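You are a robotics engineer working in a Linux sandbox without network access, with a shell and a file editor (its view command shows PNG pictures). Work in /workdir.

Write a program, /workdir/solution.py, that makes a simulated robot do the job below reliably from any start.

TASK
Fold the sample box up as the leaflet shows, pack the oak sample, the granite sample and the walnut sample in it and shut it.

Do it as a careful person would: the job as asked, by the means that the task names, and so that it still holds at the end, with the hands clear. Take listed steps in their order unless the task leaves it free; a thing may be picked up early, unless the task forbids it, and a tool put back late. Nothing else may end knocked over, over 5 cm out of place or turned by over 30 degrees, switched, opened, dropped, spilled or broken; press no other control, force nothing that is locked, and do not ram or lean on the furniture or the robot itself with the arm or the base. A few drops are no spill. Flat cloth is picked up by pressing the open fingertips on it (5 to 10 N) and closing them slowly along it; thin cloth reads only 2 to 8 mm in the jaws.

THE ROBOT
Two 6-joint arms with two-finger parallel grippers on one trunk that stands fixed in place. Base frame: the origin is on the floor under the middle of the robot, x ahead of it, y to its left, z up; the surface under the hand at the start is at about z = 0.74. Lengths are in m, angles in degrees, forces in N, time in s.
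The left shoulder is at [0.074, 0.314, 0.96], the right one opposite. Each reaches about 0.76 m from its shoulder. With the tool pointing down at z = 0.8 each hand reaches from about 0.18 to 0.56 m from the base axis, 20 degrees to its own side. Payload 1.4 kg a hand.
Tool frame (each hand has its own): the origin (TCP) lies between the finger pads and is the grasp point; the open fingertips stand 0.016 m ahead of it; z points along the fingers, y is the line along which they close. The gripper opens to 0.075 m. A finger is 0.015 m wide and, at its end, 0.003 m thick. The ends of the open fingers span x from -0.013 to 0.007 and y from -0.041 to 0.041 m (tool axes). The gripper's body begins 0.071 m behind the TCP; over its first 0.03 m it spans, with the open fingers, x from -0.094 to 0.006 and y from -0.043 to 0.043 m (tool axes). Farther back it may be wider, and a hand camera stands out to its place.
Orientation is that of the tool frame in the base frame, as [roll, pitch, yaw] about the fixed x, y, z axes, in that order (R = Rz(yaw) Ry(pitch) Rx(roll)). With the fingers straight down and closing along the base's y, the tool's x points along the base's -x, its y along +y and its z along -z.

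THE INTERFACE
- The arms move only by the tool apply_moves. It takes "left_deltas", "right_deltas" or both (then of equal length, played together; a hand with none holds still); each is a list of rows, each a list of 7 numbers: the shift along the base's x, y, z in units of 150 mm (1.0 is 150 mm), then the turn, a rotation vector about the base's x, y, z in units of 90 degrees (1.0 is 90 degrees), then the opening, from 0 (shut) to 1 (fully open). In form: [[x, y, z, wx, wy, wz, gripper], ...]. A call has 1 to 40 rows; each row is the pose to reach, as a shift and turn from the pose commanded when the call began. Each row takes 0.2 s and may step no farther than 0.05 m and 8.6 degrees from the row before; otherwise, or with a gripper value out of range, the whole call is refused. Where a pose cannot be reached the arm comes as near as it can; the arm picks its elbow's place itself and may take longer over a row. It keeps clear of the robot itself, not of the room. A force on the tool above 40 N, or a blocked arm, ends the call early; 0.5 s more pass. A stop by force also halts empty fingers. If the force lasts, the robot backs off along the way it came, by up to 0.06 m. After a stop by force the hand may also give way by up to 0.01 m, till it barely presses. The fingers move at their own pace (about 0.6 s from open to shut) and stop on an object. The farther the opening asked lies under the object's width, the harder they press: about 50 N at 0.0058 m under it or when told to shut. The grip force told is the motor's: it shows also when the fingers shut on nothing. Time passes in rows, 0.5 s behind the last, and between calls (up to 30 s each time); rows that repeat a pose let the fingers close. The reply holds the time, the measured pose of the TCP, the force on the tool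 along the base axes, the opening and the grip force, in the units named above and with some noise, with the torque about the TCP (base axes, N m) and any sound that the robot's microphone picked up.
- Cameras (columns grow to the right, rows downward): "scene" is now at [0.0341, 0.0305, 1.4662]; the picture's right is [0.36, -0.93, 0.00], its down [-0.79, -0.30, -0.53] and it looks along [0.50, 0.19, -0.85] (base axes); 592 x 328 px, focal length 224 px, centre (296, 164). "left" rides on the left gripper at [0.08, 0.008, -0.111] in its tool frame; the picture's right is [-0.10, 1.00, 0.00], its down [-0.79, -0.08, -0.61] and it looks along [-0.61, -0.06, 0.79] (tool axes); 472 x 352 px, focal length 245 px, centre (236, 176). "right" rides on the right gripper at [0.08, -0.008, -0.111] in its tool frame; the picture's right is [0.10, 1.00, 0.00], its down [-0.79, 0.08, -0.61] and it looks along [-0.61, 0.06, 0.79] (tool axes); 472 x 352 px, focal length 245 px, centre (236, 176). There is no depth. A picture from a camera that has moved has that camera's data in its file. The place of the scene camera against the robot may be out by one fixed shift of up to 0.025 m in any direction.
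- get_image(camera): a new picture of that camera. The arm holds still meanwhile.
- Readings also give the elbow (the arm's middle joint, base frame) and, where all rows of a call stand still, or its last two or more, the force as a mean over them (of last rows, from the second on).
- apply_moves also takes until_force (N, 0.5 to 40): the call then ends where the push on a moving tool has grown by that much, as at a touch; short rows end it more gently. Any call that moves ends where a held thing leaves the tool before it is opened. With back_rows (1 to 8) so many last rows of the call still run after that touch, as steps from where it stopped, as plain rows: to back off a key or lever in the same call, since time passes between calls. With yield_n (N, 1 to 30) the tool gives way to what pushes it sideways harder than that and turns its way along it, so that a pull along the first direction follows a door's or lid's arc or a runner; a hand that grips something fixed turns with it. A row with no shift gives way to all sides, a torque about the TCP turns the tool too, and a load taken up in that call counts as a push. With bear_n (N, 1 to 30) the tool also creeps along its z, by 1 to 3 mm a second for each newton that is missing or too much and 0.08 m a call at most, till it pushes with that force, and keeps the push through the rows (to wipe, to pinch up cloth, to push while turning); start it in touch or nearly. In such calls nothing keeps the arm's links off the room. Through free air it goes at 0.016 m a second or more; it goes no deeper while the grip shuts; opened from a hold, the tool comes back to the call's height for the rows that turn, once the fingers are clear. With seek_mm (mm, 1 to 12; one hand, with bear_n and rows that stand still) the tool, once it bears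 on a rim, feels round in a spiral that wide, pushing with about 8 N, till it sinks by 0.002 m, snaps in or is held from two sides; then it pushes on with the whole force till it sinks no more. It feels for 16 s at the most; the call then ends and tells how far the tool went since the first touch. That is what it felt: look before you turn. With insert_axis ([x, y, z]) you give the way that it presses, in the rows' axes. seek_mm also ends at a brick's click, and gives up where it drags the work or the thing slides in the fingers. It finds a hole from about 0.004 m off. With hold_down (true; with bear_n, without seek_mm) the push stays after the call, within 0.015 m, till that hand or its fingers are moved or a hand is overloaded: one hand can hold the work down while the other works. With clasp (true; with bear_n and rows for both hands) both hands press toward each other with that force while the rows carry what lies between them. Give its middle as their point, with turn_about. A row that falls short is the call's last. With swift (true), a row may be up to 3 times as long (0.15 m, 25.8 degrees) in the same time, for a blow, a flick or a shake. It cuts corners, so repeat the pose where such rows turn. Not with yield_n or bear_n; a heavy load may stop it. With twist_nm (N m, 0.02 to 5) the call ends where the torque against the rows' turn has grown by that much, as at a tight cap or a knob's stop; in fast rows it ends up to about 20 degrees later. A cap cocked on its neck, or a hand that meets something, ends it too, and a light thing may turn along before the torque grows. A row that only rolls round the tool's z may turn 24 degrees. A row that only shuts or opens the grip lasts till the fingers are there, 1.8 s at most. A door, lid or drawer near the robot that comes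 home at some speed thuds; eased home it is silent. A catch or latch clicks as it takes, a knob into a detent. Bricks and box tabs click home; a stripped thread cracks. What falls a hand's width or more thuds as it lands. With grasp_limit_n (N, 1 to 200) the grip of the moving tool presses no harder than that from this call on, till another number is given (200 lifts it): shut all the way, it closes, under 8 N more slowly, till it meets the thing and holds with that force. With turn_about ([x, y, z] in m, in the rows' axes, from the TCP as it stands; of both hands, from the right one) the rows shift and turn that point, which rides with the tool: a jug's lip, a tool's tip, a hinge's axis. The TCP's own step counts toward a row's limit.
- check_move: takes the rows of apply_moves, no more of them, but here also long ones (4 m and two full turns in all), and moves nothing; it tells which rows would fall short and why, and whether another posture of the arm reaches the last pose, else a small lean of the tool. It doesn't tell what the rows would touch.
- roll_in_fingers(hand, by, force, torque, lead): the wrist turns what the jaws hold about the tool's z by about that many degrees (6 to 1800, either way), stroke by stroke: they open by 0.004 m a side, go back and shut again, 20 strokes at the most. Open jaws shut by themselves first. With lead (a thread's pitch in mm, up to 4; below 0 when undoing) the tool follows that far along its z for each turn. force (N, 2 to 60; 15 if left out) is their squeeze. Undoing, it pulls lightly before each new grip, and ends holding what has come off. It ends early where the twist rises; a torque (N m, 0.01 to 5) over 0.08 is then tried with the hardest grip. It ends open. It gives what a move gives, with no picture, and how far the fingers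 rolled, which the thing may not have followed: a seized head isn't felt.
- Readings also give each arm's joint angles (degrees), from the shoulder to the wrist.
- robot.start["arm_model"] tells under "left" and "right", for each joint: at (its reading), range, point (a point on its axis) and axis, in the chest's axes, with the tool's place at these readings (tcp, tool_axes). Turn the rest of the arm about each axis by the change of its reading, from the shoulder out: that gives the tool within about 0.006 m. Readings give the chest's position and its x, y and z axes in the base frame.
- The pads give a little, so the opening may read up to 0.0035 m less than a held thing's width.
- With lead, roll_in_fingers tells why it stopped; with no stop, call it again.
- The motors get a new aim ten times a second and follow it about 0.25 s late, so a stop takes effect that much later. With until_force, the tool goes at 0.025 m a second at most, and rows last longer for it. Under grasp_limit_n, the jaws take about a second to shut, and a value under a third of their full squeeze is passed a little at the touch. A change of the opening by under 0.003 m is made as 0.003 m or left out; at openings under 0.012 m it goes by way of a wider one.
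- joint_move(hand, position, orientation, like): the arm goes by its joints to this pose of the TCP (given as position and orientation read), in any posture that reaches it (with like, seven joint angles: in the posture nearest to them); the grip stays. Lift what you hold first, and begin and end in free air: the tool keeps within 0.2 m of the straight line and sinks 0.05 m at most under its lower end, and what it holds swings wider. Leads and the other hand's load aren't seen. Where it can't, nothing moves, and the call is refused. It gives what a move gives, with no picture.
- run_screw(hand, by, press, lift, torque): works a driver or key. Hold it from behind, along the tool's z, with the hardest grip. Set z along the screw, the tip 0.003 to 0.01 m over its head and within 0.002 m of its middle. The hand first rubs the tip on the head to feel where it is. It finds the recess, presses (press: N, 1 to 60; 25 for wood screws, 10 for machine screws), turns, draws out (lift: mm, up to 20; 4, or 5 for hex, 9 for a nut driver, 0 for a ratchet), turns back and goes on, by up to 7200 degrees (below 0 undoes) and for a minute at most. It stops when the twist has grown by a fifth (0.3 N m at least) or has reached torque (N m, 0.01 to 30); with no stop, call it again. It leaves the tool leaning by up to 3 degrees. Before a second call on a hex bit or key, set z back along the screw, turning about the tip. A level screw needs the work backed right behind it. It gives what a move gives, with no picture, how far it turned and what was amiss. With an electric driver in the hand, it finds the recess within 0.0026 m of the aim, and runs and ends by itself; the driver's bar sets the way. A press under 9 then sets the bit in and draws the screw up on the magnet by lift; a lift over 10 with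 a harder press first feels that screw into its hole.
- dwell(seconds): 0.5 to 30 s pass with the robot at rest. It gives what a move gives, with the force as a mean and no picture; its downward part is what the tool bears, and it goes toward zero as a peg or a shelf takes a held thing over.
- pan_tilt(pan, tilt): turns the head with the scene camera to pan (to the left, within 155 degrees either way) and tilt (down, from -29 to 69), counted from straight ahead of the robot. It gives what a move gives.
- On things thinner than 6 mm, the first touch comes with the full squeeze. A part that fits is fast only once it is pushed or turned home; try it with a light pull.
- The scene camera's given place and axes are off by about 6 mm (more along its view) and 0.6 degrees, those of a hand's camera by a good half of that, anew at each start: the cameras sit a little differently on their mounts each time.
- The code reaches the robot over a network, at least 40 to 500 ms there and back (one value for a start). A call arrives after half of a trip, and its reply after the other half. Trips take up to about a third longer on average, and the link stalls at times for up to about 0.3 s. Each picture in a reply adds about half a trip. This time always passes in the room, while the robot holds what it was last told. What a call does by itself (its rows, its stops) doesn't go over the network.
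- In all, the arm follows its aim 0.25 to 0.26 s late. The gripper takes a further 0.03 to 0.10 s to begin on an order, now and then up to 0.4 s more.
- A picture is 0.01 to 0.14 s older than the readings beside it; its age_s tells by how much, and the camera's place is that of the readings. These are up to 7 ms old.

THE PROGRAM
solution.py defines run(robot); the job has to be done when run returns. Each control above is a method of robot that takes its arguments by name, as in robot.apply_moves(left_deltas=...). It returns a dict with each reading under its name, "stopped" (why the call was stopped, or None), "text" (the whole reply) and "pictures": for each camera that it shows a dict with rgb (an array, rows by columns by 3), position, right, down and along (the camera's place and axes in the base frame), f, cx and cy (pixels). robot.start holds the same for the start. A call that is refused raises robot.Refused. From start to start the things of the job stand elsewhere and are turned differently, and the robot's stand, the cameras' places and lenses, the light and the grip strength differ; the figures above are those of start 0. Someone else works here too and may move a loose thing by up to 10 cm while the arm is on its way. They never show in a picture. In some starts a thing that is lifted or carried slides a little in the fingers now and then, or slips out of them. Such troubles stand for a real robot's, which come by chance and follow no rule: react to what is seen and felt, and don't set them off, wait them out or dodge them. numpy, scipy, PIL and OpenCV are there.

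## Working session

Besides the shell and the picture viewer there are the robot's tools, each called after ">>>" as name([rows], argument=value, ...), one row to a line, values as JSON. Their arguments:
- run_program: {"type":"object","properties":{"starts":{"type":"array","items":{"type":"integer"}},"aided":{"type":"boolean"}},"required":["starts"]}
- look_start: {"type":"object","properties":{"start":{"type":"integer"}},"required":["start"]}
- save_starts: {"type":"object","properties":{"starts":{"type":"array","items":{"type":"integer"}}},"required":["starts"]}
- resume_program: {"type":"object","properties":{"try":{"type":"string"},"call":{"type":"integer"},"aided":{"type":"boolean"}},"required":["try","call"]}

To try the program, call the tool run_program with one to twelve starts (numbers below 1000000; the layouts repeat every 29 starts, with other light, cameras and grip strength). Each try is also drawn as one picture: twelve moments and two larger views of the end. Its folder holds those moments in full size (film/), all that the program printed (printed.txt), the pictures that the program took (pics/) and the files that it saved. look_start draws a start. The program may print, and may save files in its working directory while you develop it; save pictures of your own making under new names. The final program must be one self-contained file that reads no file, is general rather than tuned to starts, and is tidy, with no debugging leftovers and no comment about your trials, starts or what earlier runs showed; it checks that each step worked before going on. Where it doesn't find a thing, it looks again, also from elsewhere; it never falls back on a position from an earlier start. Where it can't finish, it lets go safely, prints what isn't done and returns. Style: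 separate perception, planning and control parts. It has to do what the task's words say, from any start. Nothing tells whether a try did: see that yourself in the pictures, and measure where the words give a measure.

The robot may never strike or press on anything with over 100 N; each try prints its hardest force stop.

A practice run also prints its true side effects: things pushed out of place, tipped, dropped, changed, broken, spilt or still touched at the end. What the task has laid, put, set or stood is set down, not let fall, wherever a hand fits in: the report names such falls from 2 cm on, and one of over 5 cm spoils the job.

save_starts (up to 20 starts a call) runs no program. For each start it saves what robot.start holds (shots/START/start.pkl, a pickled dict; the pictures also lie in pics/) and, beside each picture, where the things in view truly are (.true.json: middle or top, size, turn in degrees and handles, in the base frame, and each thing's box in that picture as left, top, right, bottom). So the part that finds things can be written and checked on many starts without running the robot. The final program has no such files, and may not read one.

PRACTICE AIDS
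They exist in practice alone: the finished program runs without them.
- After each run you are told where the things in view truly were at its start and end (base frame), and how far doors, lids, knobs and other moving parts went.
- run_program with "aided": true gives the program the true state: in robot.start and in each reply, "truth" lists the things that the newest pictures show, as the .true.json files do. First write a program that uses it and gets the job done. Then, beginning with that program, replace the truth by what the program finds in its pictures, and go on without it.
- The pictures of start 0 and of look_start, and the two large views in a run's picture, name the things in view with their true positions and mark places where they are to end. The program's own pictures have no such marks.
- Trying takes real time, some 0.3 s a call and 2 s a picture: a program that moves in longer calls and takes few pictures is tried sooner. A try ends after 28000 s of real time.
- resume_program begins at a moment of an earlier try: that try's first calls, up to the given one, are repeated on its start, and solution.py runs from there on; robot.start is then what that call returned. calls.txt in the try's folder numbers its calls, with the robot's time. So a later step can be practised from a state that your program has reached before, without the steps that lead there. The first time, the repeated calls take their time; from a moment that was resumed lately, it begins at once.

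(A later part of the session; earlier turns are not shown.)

```bash
cd /workdir; cat prog/p4_plan.py
```

```text
# ---------------------------------------------------------------------------------------------
# Planning: each planner yields plans, best first. A plan is a list of strokes that begins and
# ends in free air. An aim tells the tool's pose, its opening and the load that it is to exert.
# ---------------------------------------------------------------------------------------------

NOTHING = np.zeros(3)
HARDEST = 200
Aim = namedtuple('Aim', 'T width force torque', defaults=(NOTHING, NOTHING))
Stroke = namedtuple('Stroke', 'aims step hold squeeze exact firm',
                    defaults=(25, 1, HARDEST, False, False))
ramp = np.interp


def attitude(yaw=0, lean=0, pitch=0):
    """The hand pointing down: lean rolls it about its x, pitch points it away from its camera."""
    return turn(Z, yaw) @ turn(X, lean) @ turn(Y, -pitch) @ DOWN


def pointing(point, bearing, lean):
    """The hand at a point, leaning so that it points along a bearing, its camera to the side."""
    return pose(point) @ turn(Z, bearing) @ turn(Y, -lean) @ attitude(90)


def tilted(chain, T, deg, about=None):
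    """A pose tilted about a point so that the hand comes nearer to the shoulder."""
    about = T[:3, 3] if about is None else about
    return turn(np.cross(Z, chain.inward(T)), deg, 1000 * about) @ T


def tips(T, width=0, force=NOTHING, torque=NOTHING, finger=0):
    """The aim that puts the middle of the fingertips at T, or the inner face of one finger."""
    tool = T @ shift(0, -finger * width / 2, -TIP)
    return Aim(tool, width, force, torque + np.cross(T[:3, 3] - tool[:3, 3], force))


def lifted(aim, height):
    return Aim(up(aim.T, height), aim.width)


def loaded(aim, share):
    return aim._replace(force=share * aim.force, torque=share * aim.torque)


def moved(plan, T):
    return [stroke._replace(aims=[aim._replace(T=T @ aim.T) for aim in stroke.aims])
            for stroke in plan]


def within_reach(chain, q, plan):
    """The harder a plan presses, the farther it has to keep the joints from their stops."""
    aims = [aim for stroke in plan for aim in stroke.aims]
    room = np.radians(3 + 0.2 * max(np.linalg.norm(aim.force) for aim in aims))
    return chain.follows([aim.T for aim in aims], q, room)


def tip_height(aim):
    return 1000 * (apply(aim.T, [0, 0, TIP / 1000])[2] - TABLE)


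def aloft(chain, q, aim, height):
    """An aim above the given one with the fingertips at least so high over the table."""
    T = up(aim.T, max(0, height - tip_height(aim)))
    for pull, tilt in ((0, 0), (20, 0), (40, 0), (60, 10), (90, 15), (120, 25), (160, 30)):
        over = tilted(chain, pose(pull / 1000 * chain.inward(T)) @ T, tilt)
        if chain.follows([over], q):
            return Aim(over, aim.width)
    return Aim(aim.T, aim.width)


# --- looking ---

PARK = {'left': pose([0.26, 0.3, 1.0]) @ attitude(),
        'right': pose([0.27, -0.46, 1.0]) @ attitude(-37)}
CAMERA = np.array([0.08, 0, -0.111])
HEAD_VIEWS = [(-25, 55), (-10, 60), (-40, 50), (-25, 66), (0, 50)]
# Tool poses for calibration, from the point looked at: x, y, z, yaw, lean and pitch.
CALIBRATION_VIEWS = {
    'right': [(-60, 0, 260, 0, 0, -8), (-60, 0, 130, 0, 0, 0), (-30, -130, 100, 0, 55, 25),
              (-60, -50, 100, -40, -10, 10), (0, 40, 140, -85, 0, 0), (0, 60, 250, -80, 0, -5),
              (-20, 110, 110, 0, -50, 30), (60, -30, 130, 30, 10, 30), (20, 0, 150, 10, 25, 5),
              (0, -60, 140, 85, 0, 0), (-20, -70, 250, 75, 0, -5)],
    'left': [(-60, 180, 220, -60, 0, 10), (-40, 130, 140, -60, 0, 25), (-60, 100, 110, -90, 0, 30),
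             (-60, 100, 100, -140, 35, 0), (0, 140, 130, -100, 20, 35), (40, 130, 110, -50, 0, 45),
             (-100, 80, 120, -20, -30, 15), (-100, 60, 100, 0, -35, 10),
             (20, 130, 110, 30, -45, 0)]}


def calibration_views(chain, point, view):
    T = pose(point) @ shift(*view[:3]) @ attitude(*view[3:])
    for pull in (0, 0.03, 0.06, 0.09):
        yield [Stroke([Aim(pose(pull * chain.inward(T)) @ T, OPEN)])]


def survey_views(chain, point, bearing, height=370):
    """Views of a point from high up, looking along a bearing or against it, the jaws shut."""
    for tilt, aside in itertools.product((0, 8, 16, 24, 32), (0, 20, -20)):
        own, yaws = chain.bearing(pose(point)), (bearing + aside, bearing + aside + 180)
        for yaw in sorted(yaws, key=lambda a: abs(wrap(a - own))):
            camera = (pose(point) @ turn(Z, yaw) @ shift(-0.4 * height, 0, height)
                      @ attitude(pitch=-8))
            yield [Stroke([Aim(tilted(chain, camera @ pose(-CAMERA), tilt, point), 0)])]


# --- folding a flap that hangs on a panel on the table ---

class Pinch:
    """Folds a flap by closing the jaws across its crease.

    One finger is the anchor: it presses the panel on the table. The other catches the flap's edge
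    and drives it up and over, while the hand leans so that the edge does not have to slide. At
    last the driving fingertip bears on the flap's face, as far from the crease as it can.
    """
    MOST_LEAN = 32

    def __init__(self, name, start, wanted, dip=0):
        panel = PANELS[name]
        self.name, self.dip, self.flat = name, dip, start < 9
        self.start = 0 if self.flat else start
        self.outward = np.cross(Z, panel.axis)
        self.width = max((np.array(panel.outline) - panel.about[:2]) @ self.outward[:2])
        self.anchor = min(70 - 3 * self.flat - self.width * cos(self.start), 67)
        self.top = next((a for a in np.arange(self.start, wanted) if self.barred(a)), wanted)

    def edge(self, angle, inset=0):
        """Where the flap's edge, or a point inside it, lies from the anchor's tip."""
        along = self.width - inset
        return np.array([self.anchor + along * cos(angle) + 1.5 * sin(angle),
                         along * sin(angle) - 1.5 - 1.5 * cos(angle)])

    def sticking_lean(self, angle):
        edge, depth = self.edge(min(angle, 125)), max(self.edge(self.start)[1], 0)
        return heading(edge) - np.degrees(np.arcsin(depth / np.linalg.norm(edge))) - self.dip

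    def lean(self, angle):
        bearing = min(heading(self.edge(max(angle, 120), 8)), self.MOST_LEAN)
        least = ramp(angle, [0, 30, max(70, self.start), 120], [-10, 0, 0, bearing])
        return np.clip(self.sticking_lean(angle), least, bearing)

    def barred(self, angle):
        """Whether the edge would jam on the driving finger, or the flap would lift the anchor."""
        lean = self.lean(angle)
        jams = self.sticking_lean(angle) > self.MOST_LEAN + 2 and angle - lean < 45
        return jams or self.flat and angle >= 50 or angle > 132 and self.anchor < 0.9 * self.width

    def gap(self, angle):
        lean = self.lean(angle)
        points = self.edge(angle, np.linspace(0, self.width, 200)).T - [0, 2.5 * sin(lean)]
        between = points @ [-sin(lean), cos(lean)] >= 0
        between[0] = True
        return (points @ [cos(lean), sin(lean)])[between].max()

    def plans(self, box, middle, flip):
        """middle is the place along the crease; flip tells on which side the camera is."""
        panel = PANELS[self.name]
        for side, pitch, along in itertools.product((flip, -flip), (0, 10, 20, 30), (0, -20, -40)):
            at = np.array(panel.about) * [1, 1, 0] + (middle + along) * np.abs(panel.axis)
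            crease = box.pose @ pose(at / 1000, np.c_[panel.axis, self.outward, Z])
            yield self.plan(crease, side, pitch)

    def plan(self, crease, flip, pitch):
        def jaws(lean, width, press=0, push=0, torque=0, height=0):
            T = (crease @ shift(0, -self.anchor - 2.5, 3 + height) @ turn(X, lean)
                 @ attitude(90 - 90 * flip, 0, pitch) @ shift(-7 * np.sign(pitch), 2.5 * flip))
            return tips(T, width, -press * Z - push * crease[:3, 1], torque * crease[:3, 0], -flip)

        def at(angle, lead, share=1, torque=0):
            lean, gap = self.lean(angle), self.gap(angle)
            press, push = ramp(lean, [20, 32], [26, 23]), ramp(lean, [20, 32], [5, 3])
            width = gap - min(lead, 2.5) * (angle > 100)
            aim = jaws(lean, width, share * press, share * push, torque)
            return aim._replace(width=np.clip(gap - lead, 0, OPEN))

        first, last, torque = self.lean(self.start), self.lean(self.top / 2), -0.3 * self.flat
        count = min(int((self.top - self.start) / 4.5) + 2, 22)
        angles = np.linspace(self.start, self.top, count)[1:]
        early = [a for a in angles if a - self.lean(a) < 62]
        late = angles[len(early):]
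        fold = [at(a, 12, torque=ramp(a, [0, 15, 70], [0, 0.2, 0])) for a in early]
        fold += [at(a, ramp(a, [late[0], late[0] + 25], [12, 2.5]),
                    torque=-0.3 * max(sin(a - 90 - self.lean(a)), 0)) for a in late]
        back = [at(a, 0, share) for a, share in
                zip(np.linspace(self.top, self.top / 2, 8)[1:], np.linspace(0.9, 0.4, 7))]
        landing = [jaws(first, OPEN, press) for press in (0, 2, 4, 5, 6, 9, 14, 20)]
        pressing = jaws(first, OPEN, 26, torque=torque)
        catch = [pressing._replace(width=70), pressing._replace(width=65),
                 at(self.start, 12, torque=torque)]
        return [Stroke([jaws(first, OPEN, height=55), jaws(first, OPEN, height=8), *landing,
                        pressing], 12),
                Stroke(catch, hold=4, squeeze=18 if self.flat else 12),
                Stroke([*fold, *fold[-1:] * 3, *back, jaws(last, OPEN, 8), jaws(last, OPEN),
                        jaws(last, OPEN, height=55)], squeeze=20)]


# --- holding and moving the box ---

# The stages of a tug: how much farther it goes, and with what force.
TUGS = ((50, 8), (15, 17), (12, 23), (12, 26), (12, 28), (12, 28))


def place_for_sides(bench):
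    """Both side walls lie clear of the robot's body and of the other things."""
    y = min(bench.right + 0.14, bench.shirt - 0.34)
    return on_table(ramp(y, [-0.47, -0.42], [0.375, 0.395]), y, 48)


def place_for_walls(bench):
    """The lid points to the left hand, and the inner wall overhangs the table's right edge."""
    y = min(bench.right + 0.145, bench.shirt - 0.33)
    x, yaw = (ramp(y, [-0.47, -0.42, -0.37], at) for at in ([0.36, 0.38, 0.39], [75, 83, 89]))
    return on_table(max(x, bench.front + 0.11), y, yaw)


def place_for_packing(bench):
    """Both hands reach the tray."""
    return on_table(max(0.35, bench.front + 0.07), min(bench.shirt - 0.12, -0.16), 90)


def hold_plans(chain, box):
    """Presses the lid on the table with the shut fingers, leaning out of the other hand's way."""
    point = apply(box.pose, [0.258, 0, 0.004])
    for lean, aside in ((40, 20), (40, 10), (44, 10), (44, 0)):
        T = pointing(point, chain.bearing(pose(point)) - aside, lean)
        yield [Stroke([tips(up(T, 70)), tips(up(T, 8)), tips(T), tips(T, force=-18 * Z)], 15)]


def pinch_plans(point, way, astray):
    """Pinches the shirt at a point, leans over and tugs it along a way.

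    The shirt is then laid back where it belongs, from where it has gone so far astray.
    """
    for lean, yaw, pitch in itertools.product((52, 44, 34), (0, -20, 20), (0, 12, 24)):
        foot = on_table(*point[:2], yaw)
        down, leaning = (up(foot, h) @ attitude(0, -a, pitch) for h, a in ((10, 0), (40, lean)))
        home = shift(0, -astray, 16) @ down
        yield [Stroke([tips(up(down, h), 56) for h in (70, 24)]),
               Stroke([tips(down, 56), tips(down, 56, -12 * Z)], 10, 2),
               Stroke([tips(down, width, -12 * Z) for width in np.linspace(48, 0, 6)], hold=3),
               Stroke([tips(up(down, 20)), tips(leaning)], 15),
               Stroke([tips(leaning, 0, force * way) for _, force in TUGS]),
               Stroke([tips(shift(y=-astray) @ leaning), tips(home)], 15),
               Stroke([tips(home, 40)], hold=3), Stroke([tips(up(home, 54), 40)])]


def take_strokes(grip, width=30):
    return [Stroke([tips(up(grip @ shift(z=-50), 20), width), tips(grip @ shift(z=-50), width),
                    tips(grip, width)]),
            Stroke([tips(grip, w) for w in (width / 2, 0)], hold=4)]


def leave_strokes(grip, width=30):
    return [Stroke([tips(grip, w) for w in np.linspace(0, width, 5)[1:]], hold=2),
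            Stroke([tips(grip @ shift(z=-60), width)])]


def slide_plans(box, goal):
    """Takes the box by its far side wall and slides it to a pose.

    It is turned a little short of its goal, so that the lid sweeps clear of the other things.
    """
    yaw, outward = heading(box.pose[:, 0]), 35 * cos(box.angles['side', -1])
    for short, pitch in itertools.product((0.03, 0), (0, -15, 15, -30)):
        grip = shift(30, -101.5 - outward, 22) @ attitude(pitch=pitch)
        x, y = goal[:2, 3] - [0, short]
        way = [on_table(x, y, yaw), on_table(x, y, heading(goal[:, 0])), goal]
        yield [*take_strokes(box.pose @ grip, 50),
               Stroke([tips(up(T @ grip, 1)) for T in way], 12, 2), *leave_strokes(goal @ grip, 50)]


def brace_plans(box, point, clear):
    """Takes the blank by its far side wall, holds it against tugs from a point and sets it down
    so much farther from the shirt. The hand leans, since the arm is stiffest along its fingers.
    """
    def on_wall(angle, lean, height=0):
        return (box.pose @ shift(along, -101.5 - 24 * cos(angle), 24 * sin(angle) + height)
                @ attitude(0, lean, pitch))

    u, v, _ = 1000 * apply(inverse(box.pose), point)
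    in_line = np.clip(u - (120 + v) * box.pose[1, 0] / box.pose[1, 1], -50, 50)
    for lean, along, pitch in itertools.product((58, 50, 42, 30), (in_line, 30), (0, -15, 15, -30)):
        grip, leaning = on_wall(box.angles['side', -1], 30), on_wall(90 - lean, lean, 25)
        way = unit((grip[:3, 3] - point) * [1, 1, 0])
        yield [*take_strokes(grip, 44), Stroke([tips(leaning)], 12),
               Stroke([tips(leaning, 0, force * way) for _, force in TUGS]),
               *moved([Stroke([tips(leaning), tips(grip)], 12), *leave_strokes(grip, 44)],
                      shift(y=-clear))]


def tray_grip(box, tipped):
    """The grip on the far side wall when the tray is tipped so far about its back crease."""
    return box.pose @ turn(Y, tipped, BACK_CREASE) @ shift(-10, -101.5, 16) @ attitude(pitch=35)


def twisted(box, deg, about):
    return Box(box.pose @ turn(Z, deg, about), box.angles)


def back_wall_plans(box, top):
    """Creases the back wall by tipping the tray up over the lid, and lets it come back.

    Meanwhile the box is twisted on the table as far as the hand needs it.
    """
    def tipping(angle, twist, share=1):
        now = twisted(start, twist, BACK_CREASE)
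        return tips(tray_grip(now, angle), 0, -3 * share * Z,
                    0.3 * share * min(angle / 20, 1) * now.pose[:3, 1])

    twists = itertools.product((0, 5, 10, 15, 20), (0, 10, 20, 30, 40), (0, 5, 10, 15))
    for first, most, last in sorted(twists, key=lambda t: 2 * t[0] + t[1] + 2 * t[2]):
        start, tipped = twisted(box, -first, (-10, -101.5, 0)), box.angles.get('floor', 0)
< truncated lines 310-379 >
... so far from its crease and under its outer face."""
    face = frame(Box(np.eye(4), dict(zip(('front', 'top', 'inner'), angles))), name)
    return 1000 * apply(face, np.array([PANELS[name].about[0] - radius, 0, depth]) / 1000)[::2]


def front_force(box, angle, normal, along=0):
    """A force on a panel of the front that stands at an angle: on its face, and toward its root."""
    return box.pose[:3, :3] @ turn(Y, angle)[:3, :3] @ [along, 0, normal]


def front_plans(box, plan):
    for pitch, aside in ((22, 12), (28, 12), (28, 20), (34, 20), (34, 28)):
        yield plan(Box(box.pose @ shift(y=aside), box.angles), pitch)


def raise_plan(box, pitch):
    """One finger lifts the front wall by the inner wall's edge, and overbends it so that it goes
    slack. The other then backs it just under its top, while the hand leans to crease it there."""
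    moment, start = 0.28, box.angles.get('front', 0)

    def on_edge(front, normal, along, out=0, depth=20, steep=-2):
        angles = front, *np.minimum(0.3 * (front - start), 9) * np.ones(2)
        T = front_grip(box, *front_point(angles, 'inner', 48 + out),
                       min(22, 90 - sum(angles) - steep), pitch)
        return tips(T @ shift(z=depth), ramp(front, [6, 40], [OPEN, 30]),
                    front_force(box, sum(angles), normal, along), finger=-1)

    def backed(front, top, foot, head, steep=3, play=0):
        """foot and head are the shares of the full moment in the wall's two creases."""
        angles = front, top, 11 * head
        lean = 90 - sum(angles) - steep
        anchor = front_point(angles, 'front', WALL - 9, CARD + play / 2)
        width = (anchor - front_point(angles, 'inner', 48)) @ [cos(lean), sin(lean)]
        force = front_force(box, front, (foot - head) * moment / 0.049)
        return tips(front_grip(box, *anchor, lean), width + play / 2, force,
                    (foot + 4 * head) / 5 * moment * box.pose[:3, 1], 1)

    first, free = on_edge(start, 0, 0, 15), backed(44, 42, 0, 0, 6, 24)
    lift = [on_edge(a, ramp(a - start, [0, 25, 65], [0, 1.5, 2.7]),
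                    ramp(a, [0, 25, 45, 65], [5.5, 5, 2.5, 2]), 0, ramp(a, [45, 84], [20, 30]))
            for a in np.linspace(start, 84, 22)]
    deeper = [on_edge(70, 1.5, 1, 0, 32, 3), on_edge(58, 0.5, 0.5, 0, 34, 8),
              on_edge(58, 0.5, 1, 0, 61, 8)]
    bend = [backed(*state) for state in
            ((70, 10, 1, 0.6, 7, 8), (88, 13, 1.1, 1, 5, 2), (88, 26, 1, 1), (82, 38, 0.8, 1),
             (68, 54, 0.5, 1), (54, 70, 0.2, 1), (40, 86, 0, 1, 2))]
    return [Stroke([lifted(first, 70), first, on_edge(start, 0, 0), lift[0]], 15, 2),
            Stroke(lift + deeper, 8), Stroke(bend, 10, 4),
            Stroke([backed(42, 62, 0, 0.4), backed(44, 42, 0, 0, 6, 6), free], 10),
            Stroke([lifted(free, 80)])]


def roll_plan(box, pitch):
    """One finger pushes the creased inner wall over into the tray, and the jaws close the fold.

    The front wall has to stand upright against the ears, no more and no less, by the time the
    inner wall comes down on them. The outer finger keeps it there.
    """
    def on_face(front, top, inner, radius, push, press, lean, gap=0, out=0):
        angles = front, max(top, box.angles['top']), max(inner, box.angles['inner'])
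        u, z = front_point(angles, 'inner', radius, -out)
        T = front_grip(box, u, z, lean, pitch) @ shift(-7, -ramp(lean, [0, 20], [0, 3]))
        width = min((u + 78.5 + gap) / cos(lean) - ramp(lean, [0, 20], [0, 3]), 60)
        return tips(T, width, front_force(box, 90, push, press), finger=1)

    def behind(front, radius, depth, push):
        T = front_grip(box, *front_point((front, 0, 0), 'front', radius), 22, pitch)
        return tips(T @ shift(z=depth), OPEN, front_force(box, front, push), finger=-1)

    start = min(box.angles['front'], 42)
    if start > 32 and box.angles['top'] + box.angles['inner'] < 80:
        first = on_face(42, 42, 0, 32, 0, 0, 22, 150, 25)
        upright = [on_face(*state) for state in (
            (42, 42, 0, 32, 0, 0, 22, 150), (58, 46, 2, 32, 1.8, 0.4, 20, 100),
            (73, 53, 4, 32, 2.6, 1.3, 20, 60), (85, 61, 6, 33, 3, 2.4, 20, 24))]
        level = [on_face(87, 68, 8, 34, 2.4, 3.8, 18, 12), on_face(88, 78, 10, 35, 1.3, 6, 14, 3)]
    else:
        upright = [behind(*state) for state in
                   ((start, WALL, 8, 0), (60, WALL, 10, 2), (75, 40, 0, 3.5), (88, 40, 0, 5))]
        first = Aim(pose(-0.012 * box.pose[:3, 0]) @ upright[0].T, OPEN)
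        level = [on_face(88, 0, 0, 36, 5, 0, 12, 0, 6), on_face(89, 68, 0, 36, 2, 4, 10)]
    down = [on_face(89, 88, 13, 36, 0.5, 8, 10), on_face(90, 96, 22, 37, 0.3, 9, 6),
            on_face(90, 96, 40, 38, 1, 8, 3),
            tips(front_grip(box, -63, SEAT), 31, front_force(box, 90, 1.2, 6))]
    shut = [tips(front_grip(box, -73.1, SEAT), w, front_force(box, 90, 1, 3)) for w in (11, 0)]
    return [Stroke([lifted(first, 50), first]), Stroke(upright, 8, exact=True),
            Stroke(level, 6, exact=True), Stroke(down, 6, exact=True), Stroke(shut, 3, 4),
            *seat_strokes(box)]


def seat_strokes(box):
    """Leans inward with the rolled wall in the jaws, which shears its tabs into their slots."""
    def leaning(lean, share=1):
        aim = tips(front_grip(box, -68.6, SEAT, -lean), 9 + 25 * sin(lean), -(10 + 0.8 * lean) * Z,
                   min(lean / 6, 1) * box.pose[:3, 1], 1)
        return loaded(aim._replace(width=0), share)

    back = [leaning(7 + 8 * share, share) for share in np.linspace(1, 0, 8)]
    return [Stroke([leaning(lean) for lean in np.linspace(0, 15, 11)], 3, 4), Stroke(back, 3),
            *leave_strokes(back[-1].T @ shift(z=TIP), 44)]


def require_rolled(box):
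    if box.angles['front'] < 80:
        raise Trouble('the front wall has sprung open')


def seat_plans(box):
    require_rolled(box)
    yield take_strokes(front_grip(box, -73.1, SEAT), 50) + seat_strokes(box)


def click_plans(box):
    """Presses on the top of the rolled wall, so that its tabs go home."""
    require_rolled(box)
    T = box.pose @ shift(-72, 0, 54) @ attitude(-30)
    yield [Stroke([tips(up(T, 40)), tips(T)], 12),
           *(Stroke([tips(T, force=-press * Z)], hold=3, firm=True) for press in (8, 16, 24, 32)),
           Stroke([tips(T), tips(up(T, 40))])]


# --- packing ---

FEEL = 10
SEARCH_POINTS = [np.array([x, y, TABLE]) for x in (0.6, 0.45, 0.3)
                 for y in (0.15, 0.35, -0.05, -0.25, -0.45)]


def at_hand(point):
    """Whether a point is near enough to a shoulder to be looked at closely."""
    return np.hypot(point[0] - 0.06, abs(point[1]) - 0.3) < 0.74


def sample_views(chain, point, asides):
    """Views in which a point lies well clear of the fingers, as steep as they can be."""
    for slant, aside in itertools.product((20, 28, 34, 40, 46, 52, 57), asides):
        camera = (pose(point) @ turn(Z, chain.bearing(pose(point)) + aside)
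                  @ shift(-300 * sin(slant) / cos(slant), 0, 300) @ attitude(pitch=slant - 16))
        yield [Stroke([Aim(camera @ pose(-CAMERA), 0)])]


def fouls(box, T, lowest):
    """Whether the gripper's body or the camera would touch the box or come too near the table."""
    middle, rays = T @ shift(z=-120), 1.05 * (BULK + [0, 0, 0.12])
    return (depths(inverse(middle) @ frames(box), rays).min() < 1
            or apply(T, BULK)[:, 2].min() < TABLE + lowest / 1000)


def clearance(points, aims):
    """About how near the fingers and the gripper's body come to any of these points."""
    def gap(aim):
        x, y, z = 1000 * apply(inverse(aim.T), points).T
        half = ramp(z, [-72, -52, 0, TIP], [62, *(aim.width / 2 + np.array([22, 6, 3]))])
        back = ramp(z, [-72, -52, 0, TIP], [-94, -66, -20, -5])
        return np.max([np.abs(y) - half, back - x, x - 12, z - TIP], 0).min()

    return min(map(gap, aims))


def hovering(chain, aim, height):
    return Aim(pose(height / 3000 * chain.inward(aim.T)) @ up(aim.T, height), aim.width)


def pick_plans(chain, box, sample, most=9):
    """Takes a sample across its width, in ways that are no more awkward than most.

    The open fingers first feel for what it lies on. Far out, the hand is turned toward the
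    shoulder: it comes down by the sample's end, slides along its near side, and the jaws square it.
    """
    def awkward(way):
        (skew, short), pitch, lean = way
        return (skew / 16) ** 2 + (short / 16) ** 2 + (pitch / 20 - 1) ** 2 + (lean / 6) ** 2

    walled = (np.abs(inverse(box.pose) @ sample)[:2, 3] < [0.08, 0.1]).all()
    high, low = (100, 70) if walled else (60, 28)
    off = wrap(2 * (chain.bearing(sample) - heading(sample[:, 0]))) / 2
    foot, side = pose(sample[:3, 3]) @ turn(Z, chain.bearing(sample) - off), np.sign(off)
    skews = [*itertools.product((0, 8, 15), (0, 10, 20)), (22, 5), (22, 12), (30, 6)]
    ways = itertools.product(skews, (0, 10, 20, 27, 34, 40, 45, 48), (0, 5, 10))
    for (skew, short), pitch, lean in sorted((w for w in ways if awkward(w) <= most), key=awkward):
        def jaws(width, along=0, across=0):
            height = 2 + 25 * sin(lean) + 7 * sin(pitch)
            return tips(foot @ shift(along - short, side * across, height)
                        @ attitude(side * skew, side * lean, pitch), width)

        shut, way_in = jaws(0), [jaws(min(66 + skew, OPEN))] * 2
        if skew > 20:
            back, snug = 48 - short - 37.5 * sin(skew), 37.5 * cos(skew) - 6 * sin(skew) - 25
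            way_in = [jaws(OPEN, -back, -5), jaws(OPEN, -back, snug), jaws(OPEN, 0, snug)]
        if chain.spans(shut.T) and not fouls(box, shut.T, 34 if skew < 20 else 22):
            yield [Stroke([hovering(chain, way_in[0], high), lifted(way_in[0], low)]),
                   Stroke([lifted(way_in[0], -FEEL)], 8, 2),
                   Stroke([*way_in, *way_in[-1:] * 2, shut], 6, 3),
                   Stroke([lifted(shut, low - 13), hovering(chain, shut, high)], 12)]


def draw_plans(chain, sample):
    """Draws a sample that lies too far out a little toward the shoulder.

    The fingertips hook over its far edge, or else press on it as far out as they can.
    """
    inward = chain.inward(sample) / 1000
    top = apply(sample, np.array([16 * np.sign(inward @ sample[:3, 0]), 0, SAMPLE_SIZE[2]]) / 1000)
    for beyond, lean in itertools.product((36, 28, 18, 8), (42, 48, 53, 57)):
        first, last = (pointing(top + (by - beyond) * inward, chain.bearing(sample), lean)
                       for by in (0, 24))
        yield [Stroke([hovering(chain, tips(first), 60), tips(up(first, 18))]),
               Stroke([tips(first), tips(first, force=-4 * Z)], 6, 2),
               Stroke([tips(last, force=3 * unit(inward) - 4 * Z)], 4, 3),
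               Stroke([tips(last), hovering(chain, tips(last), 60)], 12)]


def held_pose(plan, sample):
    """Where a sample lies in the tool frame once the jaws have squared it."""
    T = plan[2].aims[-1].T
    foot, normal = apply(inverse(T), sample[:3, 3]) * [1, 0, 1], unit(T[2, :3] * [1, 0, 1])
    return from_axes(foot, [np.cross(Y, normal), Y, normal])


def put_plans(chain, box, held, packed):
    """Sets a sample on the tray's floor beside those that are packed, or else on one of them.

    These are given in the box frame. If the hand has to be pitched otherwise than it was, the
    sample turns in the loosened jaws.
    """
    def taken(v):
        return any(abs(1000 * other[1, 3] - v) < 44 for other in packed)

    def awkward(way):
        v, u, _, change, lean = way
        return 30 * slots[v] + v / 19 + (u / 15) ** 2 + (change / 12) ** 2 + (lean / 6) ** 2

    slots = {v: taken(v) for v in (-57, 0, 57)}
    ways = itertools.product(slots, (-12, 0, 12, 24), (0, 180), (0, 8, -8, 16, -16, -24),
                             (0, 5, -5, 10, -10))
    for v, u, yaw, change, lean in sorted(ways, key=awkward):
        T = (box.pose @ shift(u, v, CARD + SAMPLE_SIZE[2] * slots[v]) @ turn(Z, yaw)
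             @ turn(Y, -change) @ turn(X, lean) @ inverse(held))
        down, free = Aim(T, 0), Aim(T, 58)
        if chain.spans(T) and not fouls(box, T, 12):
            yield [Stroke([hovering(chain, down, 100), lifted(down, 70), lifted(down, 20)], 12),
                   Stroke([down, Aim(T, 0, -5 * Z)], 5, 2, 20), Stroke([down, free], hold=4),
                   Stroke([lifted(free, 62), hovering(chain, free, 100)], 15)]


def in_tray(box, sample):
    """Whether a sample lies in the tray, clear of where the lid's flaps will go."""
    points = 1000 * apply(inverse(box.pose) @ sample, SAMPLE_CORNERS)
    return (points > [-64, -94, -10]).all() and (points < [80, 94, 48]).all()


# --- shutting: the two hands' plans have their strokes side by side ---

AJAR = 68


def lid_plans(box):
    """The left fingertips push the lid over, and down once the tuck flap is in."""
    def on_lid(back, lid, push, clear=3):
        face, total = frame(bent(box, {'back': back, 'lid': lid}), 'lid'), back + lid
        point = apply(face, np.array([ramp(total, [40, 110], [245, 225]), 0, -clear]) / 1000)
        lean = ramp(total, [40, 90, 160], [70, 65, last])
        T = pointing(point, heading(box.pose[:, 0]) - 180 + aside, lean)
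        return tips(T, 0, push * face[:3, 2])

    back, lid = min(box.angles['back'], 82), min(box.angles.get('lid', 0), AJAR - 10)
    for aside, last in itertools.product((12, 20, 4, 28), (42, 48)):
        first = on_lid(back, lid, 0, 22)
        behind = [Aim(first.T @ shift(z=-by), 0) for by in (70, 50)]
        upright = [on_lid(a, max(lid, (a - back) / 4), (a - back) / 30)
                   for a in np.linspace(back, 82, 10)]
        over = [on_lid(ramp(a, [50, AJAR], [82, 88]), a, ramp(a, [50, AJAR], [1.4, 2.5]))
                for a in np.linspace(max(lid, 13), AJAR, 12)]
        yield [Stroke([lifted(behind[0], 30), behind[1], first]), Stroke(upright + over),
               Stroke([]), Stroke([on_lid(88, AJAR, push) for push in (2.5, 3, 4.5, 5)]),
               Stroke([on_lid(90, a, 8) for a in (72, 75, 78, 81)]), Stroke([]),
               Stroke([*(on_lid(90, a, 10) for a in (84, 87, 90)), on_lid(90, 90, 14)]),
               Stroke([on_lid(90, 90, 0), on_lid(90, 90, 0, 40)])]


def tuck_plans(box):
    """The right fingertips keep the box from sliding, then push the tuck flap in over the wall."""
    def at(u, z, lean, push=0):
        T = box.pose @ shift(u, 0, z) @ attitude(-90, lean)
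        return tips(T, 0, push * (box.pose[:3, 0] + 0.4 * Z))

    stop = at(-82, 42, 35)
    yield [Stroke([Aim(up(stop.T @ shift(z=-30), 40), 0), Aim(stop.T @ shift(z=-12), 0), stop]),
           Stroke([]), Stroke([at(-108, 45, 35), at(-108, 56, 14)]),
           Stroke([at(u, 56, 14, ramp(u, [-94, -84, -66], [0, 4, 6]))
                   for u in (-98, -92, -86, -82, -78, -74, -71, -68, -65)]),
           Stroke([]), Stroke([at(-80, 58, 14), at(-105, 75, 20)]), Stroke([]), Stroke([])]
```

```bash
cd /workdir; cat prog/p6_job.py
```

```text
# ---------------------------------------------------------------------------------------------
# The job. Each step begins with what is known of the box, and looks at what it has done.
# ---------------------------------------------------------------------------------------------

ROLLED = {'front': 90, 'top': 90, 'inner': 90, ('side', 1): 91, ('side', -1): 91,
          ('front ear', 1): 90, ('front ear', -1): 90}
# The front wall is rolled, or has sprung back with its inner wall little or much bent.
FRONT_GUESSES = [(ROLLED, {}),
                 ({'front': 45, 'top': 45, 'inner': 5}, {'front': (12, 60), 'inner': (-21, 30)}),
                 ({'front': 45, 'top': 50, 'inner': 60}, {'front': (12, 60), 'inner': (30, 75)})]
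SPRUNG = {'back': 45, 'lid': 40, 'tuck': 60}
SHUT = {'back': 88, 'lid': 92, 'tuck': 90}
FAINT, CLEAR = 0.22, 0.38


def sprung_back(top):
    """The angle at which a crease comes to rest after it has been bent to top."""
    return top * ramp(top, [90, 120, 160], [0.45, 0.52, 0.56])


class Job:
    def __init__(self, rig):
        self.rig, self.left, self.right = rig, rig.left, rig.right
        self.box, self.bench, self.guesses, self.packed = Box(None, {}), None, [], []
        self.holding, self.way_back = False, []
        self.shirt, self.peel_places = None, [60, 0, 100]

    def steps(self):
        return [('finding the blank', self.get_ready),
                ('folding up the far side', self.fold_far_side),
                ('folding up the near side', self.fold_near_side),
                ('folding in the front ears', lambda: self.fold_ears('front ear')),
                ('rolling over the front wall', self.roll_front_wall),
                ('locking the front wall', self.lock_front_wall),
                ('folding in the back ears', lambda: self.fold_ears('back ear')),
                ('folding up the back wall', self.fold_back_wall),
                ('folding the wings and the tuck flap', self.fold_lid_flaps),
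                ('setting the box out for packing', self.set_out),
                ('packing the oak sample', lambda: self.pack('oak')),
                ('packing the granite sample', lambda: self.pack('granite')),
                ('packing the walnut sample', lambda: self.pack('walnut')),
                ('shutting the lid', self.shut)]

    # --- keeping track of the box ---

    def angle(self, name):
        return self.box.angles.get(name, 0)

    def headroom(self):
        """How high over the table the fingertips pass everything."""
        if self.box.pose is None:
            return 150
        top = 1000 * (np.concatenate(corners(self.box))[:, 2].max() - TABLE)
        return max(100, top + 45) + 15 * any(arm.laden() for arm in self.rig.arms)

    def park(self, *arms):
        for arm in arms:
            self.rig.park(arm, self.headroom())

    def search(self, unsure={}):
        """Looks all over the table for the box, with the head."""
        self.let_go()
        self.park(*self.rig.arms)
        for pan, tilt in HEAD_VIEWS:
            self.rig.call('pan_tilt', pan=pan, tilt=tilt)
            picture = self.rig.picture()
            fit = track_box([picture], find_box(picture, self.box.angles, unsure), unsure, 12)
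            if convincing(fit) and (self.bench or find_bench(picture)):
                self.box = fit.box
                return picture
        raise Trouble('the box is nowhere to be seen')

    def view(self, arm, plans):
        plan = self.rig.choose(arm, plans, self.headroom())
        self.rig.travel(arm, plan[0].aims[0], self.headroom())
        return self.rig.picture(arm)

    def look(self, unsure={}, u=0, *others):
        """Looks at the box, about the point u of its middle line, and measures the unsure angles.

        others are further guesses: changed angles and their unsure ranges.
        """
        guesses = self.guesses or [({}, unsure), *others]
        for _ in range(2):
            point, yaw = apply(self.box.pose, [u / 1000, 0, 0]), heading(self.box.pose[:, 0])
            pictures = [self.view(self.right, survey_views(self.right.chain, point, yaw + by))
                        for by in (90, 0)]
            fit = best_fit(pictures, [track_box(pictures, bent(self.box, angles), ranges)
                                      for angles, ranges in guesses])
            if convincing(fit):
                self.box = fit.box
                return
            self.search(unsure)
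        raise Trouble('the box does not look as it should')

    def approach(self, arm, planner):
        """Brings the hand to the start of a plan, and makes sure that the box is still there."""
        sure = False
        for _ in range(4):
            plan = self.rig.choose(arm, planner(self.box), self.headroom())
            hover = plan[0].aims[0]
            self.rig.travel(arm, hover, max(self.headroom(), tip_height(hover) + 30))
            arm.trim()
            picture = self.rig.picture(arm)
            for sample in self.packed:
                picture.cover(picture.free, apply(self.box.pose @ sample, SAMPLE_CORNERS), 0)
            fit = refit_box([picture], self.box, 2, (6, 4, 3, 2))
            if fit.share > 0.4 and apart(fit.box.pose, self.box.pose)[0] < 6:
                return moved(plan, fit.box.pose @ inverse(self.box.pose))
            if sure:
                return plan
            before = self.box.pose
            if arm is self.left:
                self.park(self.left)
                self.look()
                self.park(self.right)
            else:
                self.look()
            sure = apart(before, self.box.pose)[0] < 6
        raise Trouble('the box keeps moving')

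    def work(self, planner):
        """Carries out a plan with the right hand, and tells whether it went to its end."""
        plan = self.approach(self.right, planner)
        try:
            self.rig.perform(self.right, plan)
        except Halted:
            self.rig.back_off(self.right)
            return False
        return True

    # --- getting ready ---

    def calibrate(self, arm, point, slack):
        pictures = []
        for view in CALIBRATION_VIEWS[arm.name]:
            for plan in calibration_views(arm.chain, point, view):
                if arm.chain.follows([plan[0].aims[0].T], arm.last.q):
                    self.rig.travel(arm, plan[0].aims[0])
                    pictures.append(self.rig.picture(arm))
                    break
        self.park(arm)
        return calibrate_arm(arm.nominal, pictures, self.box, slack)

    def get_ready(self):
        """Finds the blank and the bench, and calibrates the right arm and the head on the blank."""
        self.search()
        before = self.box.pose
        result = self.calibrate(self.right, before[:3, 3], 20)
        picture = self.search()
        if result is None or apart(before, self.box.pose)[0] > 8:
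            raise Trouble('the right hand sees the blank unclearly')
        offsets, self.box = result
        self.right.correct(offsets)
        self.rig.head_error = picture.error(fit_camera(picture, self.box, 40).cameras[0])
        picture.correct(self.rig.head_error)
        self.bench = find_bench(picture)
        if self.bench is None:
            raise Trouble('the edges of the table are not seen')
        if under_shirt(self.box, self.bench) is not None:
            self.shirt = self.bench

    def calibrate_left(self):
        self.park(self.right)
        result = self.calibrate(self.left, apply(self.box.pose, [0.13, 0, 0]), 0.7)
        before = self.box.pose
        self.look()
        if result is None or apart(before, self.box.pose)[0] > 5:
            raise Trouble('the left hand sees the box unclearly')
        self.left.correct(result[0])

    # --- placing and holding the box ---

    def slide_to(self, goal, slack=15):
        for _ in range(4):
            distance, angle = apart(self.box.pose, goal)
            if distance < slack and angle < 6:
                return
            self.let_go()
            planner = drag_plans if self.angle('floor') > 10 else slide_plans
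            if self.work(lambda box: planner(box, goal)):
                self.box = Box(goal, self.box.angles)
            self.look()
        raise Trouble('the box does not slide to its place')

    def tug_loose(self, pulls, braces, way):
        """The hands pull apart, stage by stage. Tells whether what held them has come loose."""
        left, right = self.rig.arms
        start = (left.T - right.T)[:3, 3]
        with contextlib.suppress(Halted):
            for (step, force), pull, brace in zip(TUGS, pulls, braces):
                stretch = 1000 * way @ ((left.T - right.T)[:3, 3] - start)
                pull = pull._replace(T=shift(*(stretch + step) * way) @ pull.T)
                self.rig.move({left: [pull], right: [brace]}, 15, 2)
                if force > 15 and way @ (right.load - left.load)[:3] < 12:
                    return True
        return 1000 * way @ ((left.T - right.T)[:3, 3] - start) > 170

    def peel(self, aside):
        """The right hand holds the blank, and the left one peels the shirt off it."""
        shirt, (left, right) = self.shirt, self.rig.arms
        x, y, _ = under_shirt(self.box, shirt)
        x += aside / 1000 * np.sign(shirt.shirt_front + shirt.shirt_back - 2 * x)
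        point = np.array([x, shirt.shirt + 0.045, TABLE])
        clear = max(1000 * (y - self.bench.shirt) + 35, 0)
        hold = self.approach(right, lambda box: brace_plans(box, point, clear))
        self.rig.perform(right, hold[:3])
        way, astray = -unit(hold[3].aims[0].force), 1000 * (shirt.shirt - self.bench.shirt)
        pinch = self.rig.choose(left, pinch_plans(point, way, astray))
        self.rig.travel(left, pinch[0].aims[0], self.headroom())
        self.rig.perform(left, pinch[:4])
        loose = self.tug_loose(pinch[4].aims, hold[3].aims, way)
        leave = moved(hold[4:], shift(y=0 if loose else clear))
        self.rig.move({left: [Aim(left.T, 0)], right: leave[0].aims[:1]})
        try:
            self.rig.perform(left, pinch[5:])
        except Halted:
            self.rig.back_off(left)
        self.rig.perform(right, leave)

    def free_from_shirt(self):
        """Keeps a blank that was tucked into the shirt's edge from taking the shirt along."""
        while self.shirt and under_shirt(self.box, self.shirt) is not None:
            if not self.peel_places:
                raise Trouble('the blank is caught in the shirt')
            self.peel(self.peel_places.pop(0))
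            self.shirt = find_bench(self.search()) or self.shirt
            self.look()
        self.shirt = None

    def hold_lid(self):
        if self.left.mount is None:
            self.calibrate_left()
        if self.left.adrift:
            self.let_go()
        if not self.holding:
            plan = self.approach(self.left, lambda box: hold_plans(self.left.chain, box))
            self.holding = True
            self.rig.perform(self.left, plan)

    def let_go(self):
        if self.holding:
            self.holding = False
            self.rig.move({self.left: [lifted(self.left.last.aim, h) for h in (0, 40)]}, 15)
            self.park(self.left)

    # --- folding ---

    def fold_flap(self, name, top, enough, middle, flip, u):
        """Overbends a flap, pass by pass, till it stays up far enough.

        middle is the place along its crease, flip the camera's side and u where to look.
        """
        for count in range(9):
            start = self.angle(name)
            if start >= enough:
                return
            pinch = Pinch(name, start, top, count % 3 if start < 9 else 0)
            self.work(lambda box: pinch.plans(box, middle, flip))
            unsure = {name: (pinch.start - 6, max(start, sprung_back(pinch.top)) + 25)}
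            if pinch.top > 90:
                unsure.update({ear: (-45, 10) for ear in NAMES if PANELS[ear].parent == name})
            self.look(unsure, u)
            if start > enough - 12:
                top += 2
        if self.angle(name) < enough - 4:
            raise Trouble('a flap does not stay up')

    def fold_far_side(self):
        """The side is first raised where the blank lies, to have a handle for sliding it."""
        self.fold_flap(('side', -1), 132, 56, 0, -1, 0)
        self.free_from_shirt()
        self.slide_to(place_for_sides(self.bench), 25)
        self.fold_flap(('side', -1), 157, 84, 0, -1, 0)

    def fold_near_side(self):
        self.slide_to(place_for_sides(self.bench), 25)
        self.fold_flap(('side', 1), 157, 84, 0, 1, 0)

    def steady(self, slack):
        """Has the box in its place for the walls, with the left hand on its lid."""
        self.slide_to(place_for_walls(self.bench), slack)
        self.hold_lid()

    def fold_ears(self, kind):
        self.steady(15)
        for name in (kind, 1), (kind, -1):
            for top in (158, 162, 166, 170):
                if self.angle(name) < 76:
                    self.steady(20)
                    unsure = {name: (self.angle(name) - 10, 115), ('side', name[1]): (75, 100)}
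                    self.work(lambda box: ear_plans(self.right.chain, box, name, top))
                    self.look(unsure, 40 if kind == 'back ear' else -40)
            if self.angle(name) < 76:
                raise Trouble('an ear does not stay in')

    def raise_front_wall(self):
        for _ in range(4):
            self.steady(22)
            if self.angle('top') + self.angle('inner') > 33:
                return
            self.work(lambda box: front_plans(box, raise_plan))
            self.box = bent(self.box, {'front': 45, 'top': 42, 'inner': 3})
            self.look({'front': (0, 66), 'top': (0, 66)}, -50, ({'top': 0}, {'front': (0, 66)}))
        raise Trouble('the front wall does not stay up')

    def roll_front_wall(self):
        """From now on and till its tabs are home, the wall may spring open at any time."""
        for _ in range(5):
            if self.angle('front') > 80:
                return
            self.raise_front_wall()
            self.work(lambda box: front_plans(box, roll_plan))
            self.guesses = FRONT_GUESSES
            self.look(u=-30)
        raise Trouble('the inner wall does not stay in')

    def lock_front_wall(self):
        for _ in range(4):
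            self.roll_front_wall()
            self.hold_lid()
            self.work(click_plans)
            self.look(u=-30)
            if self.angle('front') > 80:
                if 'click' in self.rig.sounds:
                    self.guesses = []
                    return
                self.work(seat_plans)
                self.look(u=-30)
        raise Trouble('the tabs do not click home')

    def fold_back_wall(self):
        """Leaves the lid flat on the table, with the tray tipped up on the creased back wall."""
        self.let_go()
        for top in (92, 92, 96):
            if self.angle('floor') > 28:
                return
            self.work(lambda box: back_wall_plans(box, top))
            self.box = bent(self.box, {'floor': 40, 'back': 0})
            self.look({'floor': (0, 60)}, 110, ({'floor': 0, 'back': 40}, {'back': (0, 60)}))
        if self.angle('floor') <= 28:
            raise Trouble('the back wall does not stay up')

    def fold_lid_flaps(self):
        self.slide_to(shift(5, -10) @ place_for_walls(self.bench), 18)
        for s in (1, -1):
            self.fold_flap(('wing', s), 166, 90, 208, s, 200)
        self.fold_flap('tuck', 120, 55, 30, 1, 240)

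    def set_out(self):
        """Sets the tray on its floor where both hands reach it."""
        goal = place_for_packing(self.bench)
        for _ in range(4):
            distance, angle = apart(self.box.pose, goal)
            if distance < 22 and angle < 8 and self.angle('floor') < 4:
                return
            opening = self.angle('floor') + self.angle('back')
            if self.work(lambda box: carry_plans(box, goal)):
                self.box = Box(goal, self.box.angles)
            self.box = bent(self.box, {'floor': 0, 'back': opening})
            self.look({'back': (20, 60)}, 40, ({'floor': opening, 'back': 0}, {'floor': (20, 60)}))
        raise Trouble('the box does not stand where it should')

    # --- packing and shutting ---

    def only(self, arm):
        """Takes the other hand out of the way."""
        self.park(self.left if arm is self.right else self.right)
        return arm

    def nearer_hand(self, point):
        return self.left if point[1] > 0 else self.right

    def peer(self, point, asides=(0, 30, -30)):
        """A close picture of a point."""
        arm = self.only(self.nearer_hand(point))
        return self.view(arm, sample_views(arm.chain, point, asides))

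    def locate(self, name, points):
        """Looks about one point after the other. What may be the sample gets a second look."""
        kind, best = name if name == 'oak' else MATERIAL[name], Sample(None, FAINT)
        others = [self.box.pose @ sample for sample in self.packed]
        for point in points:
            first = self.peer(point)
            guess = find_sample(first, kind, point, others)
            if guess.score > best.score and at_hand(guess.pose[:3, 3]):
                pictures = [first, self.peer(guess.pose[:3, 3], (35, -35, 20, -20, 0))]
                sample = match_sample(pictures, kind, guess.pose, 30, span(0, 6, 3),
                                      (-BOARD, 0, 6, 12, 18, 24), others=others)
                best = max(best, sample, key=lambda s: s.score)
            if best.score > CLEAR:
                break
        if best.pose is None:
            raise Trouble(f'the {name} sample is nowhere to be seen')
        return best

    def hand_for(self, sample):
        """The hand that takes a sample most easily and can also put it in, if there is one."""
        def first(plans):
            return next((plan for plan in plans if within_reach(arm.chain, arm.last.q, plan)), None)

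        for most, arm in itertools.product((1, 3, 6, 9), (self.right, self.left)):
            plan = first(pick_plans(arm.chain, self.box, sample, most))
            if plan and first(put_plans(arm.chain, self.box, held_pose(plan, sample), self.packed)):
                return arm
        return None

    def draw_near(self, arm, sample):
        plan = self.rig.choose(arm, draw_plans(arm.chain, sample), self.headroom())
        self.rig.travel(arm, plan[0].aims[0], self.headroom())
        self.rig.perform(arm, plan)

    def pick_up(self, arm, material, sample, sure):
        """Returns where the sample lies in the tool frame, or None if it has not been taken."""
        plan = self.rig.choose(arm, pick_plans(arm.chain, self.box, sample), self.headroom())
        self.rig.travel(arm, plan[0].aims[0], self.headroom())
        arm.trim()
        picture = self.rig.picture(arm)
        seen = match_sample([picture], material, sample, 20, span(0, 6, 2), span(3, 12, 3))
        there = seen.score > FAINT and np.linalg.norm((seen.pose - sample)[:2, 3]) < 0.017
        if not (there or sure):
            return None
        aimed = moved(plan, seen.pose @ inverse(sample)) if there else plan
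        self.rig.perform(arm, aimed[:2])
        take, lift = moved(aimed[2:], shift(z=arm.held_up() + 4 - FEEL))
        self.way_back = [lift.aims[-1], lift.aims[0], take.aims[-1]]
        self.rig.perform(arm, [take])
        if not arm.laden():
            self.rig.back_off(arm)
            return None
        self.rig.perform(arm, [lift])
        return held_pose(plan, sample)

    def put_in(self, arm, material, held):
        """Sets the sample down in the tray, and returns where it is seen or else was felt to be."""
        plan = self.approach(arm, lambda box: put_plans(arm.chain, box, held, self.packed))
        self.rig.perform(arm, plan[:2])
        felt = arm.laden() and abs(arm.held_up()) < 8
        self.rig.perform(arm, plan[2:])
        place = plan[1].aims[0].T @ held
        place = on_table(*place[:2, 3], heading(place[:, 0]), place[2, 3])
        picture = self.peer((place + self.box.pose)[:3, 3] / 2)
        seen = match_sample([picture], material, place, 24, span(0, 15, 3), pull=0.002)
        return seen if seen.score > FAINT else Sample(place, CLEAR * felt)

    def put_back(self, arm):
        """Frees a hand after trouble. A sample in its jaws goes back to where it came from."""
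        if arm.laden() and self.way_back:
            with contextlib.suppress(Halted):
                self.rig.travel(arm, self.way_back[0], self.headroom())
                self.rig.move({arm: self.way_back[1:]}, 8, 2)
        self.rig.back_off(arm)

    def fetch(self, material, sample, sure):
        """Takes a sample to the tray, or at least nearer. Returns what is then known of it."""
        able = self.hand_for(sample)
        arm = self.only(able or self.nearer_hand(sample[:3, 3]))
        try:
            if not able:
                self.draw_near(arm, sample)
            elif (held := self.pick_up(arm, material, sample, sure)) is not None:
                return self.put_in(arm, material, held)
        except Trouble:
            self.put_back(arm)
            sample = arm.T
            self.park(self.left)
            self.look({'back': (0, 60)}, 40)
        return Sample(sample, 0)

    def pack(self, name):
        """A sample that has been moved or has slipped is first sought where it was last."""
        last = []
        for _ in range(7):
            sample = self.locate(name, last + SEARCH_POINTS)
            sure = sample.score > CLEAR and any(
                np.linalg.norm(point[:2] - sample.pose[:2, 3]) < 0.008 for point in last)
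            if not in_tray(self.box, sample.pose):
                sample = self.fetch(MATERIAL[name], sample.pose, sure)
            if sample.score > FAINT and in_tray(self.box, sample.pose):
                self.packed.append(inverse(self.box.pose) @ sample.pose)
                return
            last = [np.r_[sample.pose[:2, 3], TABLE]]
        raise Trouble(f'the {name} sample does not get into the tray')

    def shut(self):
        for _ in range(4):
            self.only(self.right)
            plans = {self.right: self.approach(self.right, tuck_plans),
                     self.left: self.rig.choose(self.left, lid_plans(self.box), self.headroom())}
            self.rig.travel(self.left, plans[self.left][0].aims[0], self.headroom())
            try:
                self.rig.perform_together(plans)
            except Halted:
                for arm in plans:
                    self.rig.back_off(arm)
            self.park(self.left)
            self.box = bent(self.box, SPRUNG)
            self.look({'back': (25, 90), 'lid': (0, 90)}, 0, (SHUT, {'lid': (66, 96)}))
            if self.angle('back') > 80 and self.angle('back') + self.angle('lid') > 170:
                return
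        raise Trouble('the lid does not stay shut')

    # --- trouble ---

    def withdraw(self):
        """Lets go of everything and takes the hands away."""
        self.let_go()
        for arm in self.rig.arms:
            if arm.last.aim.width < 1 < arm.width:
                self.put_back(arm)
        self.park(*self.rig.arms)

    def attempt(self, step):
        """Does a step. After trouble it clears the view, looks anew and tries again."""
        for left in (2, 1, 0):
            try:
                return step()
            except Trouble as trouble:
                if not left:
                    raise
                print(f'Trying again, because {trouble}.')
                self.withdraw()
                if self.bench:
                    self.look()


def run(robot):
    job = Job(Rig(robot))
    steps = job.steps()
    try:
        while steps:
            job.attempt(steps[0][1])
            del steps[0]
    except Trouble as trouble:
        print(f'Stopped because {trouble}. Not done: ' + ', '.join(what for what, _ in steps) + '.')
    try:
        job.withdraw()
    except Trouble as trouble:
        print(f'The hands are not parked, because {trouble}.')
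```

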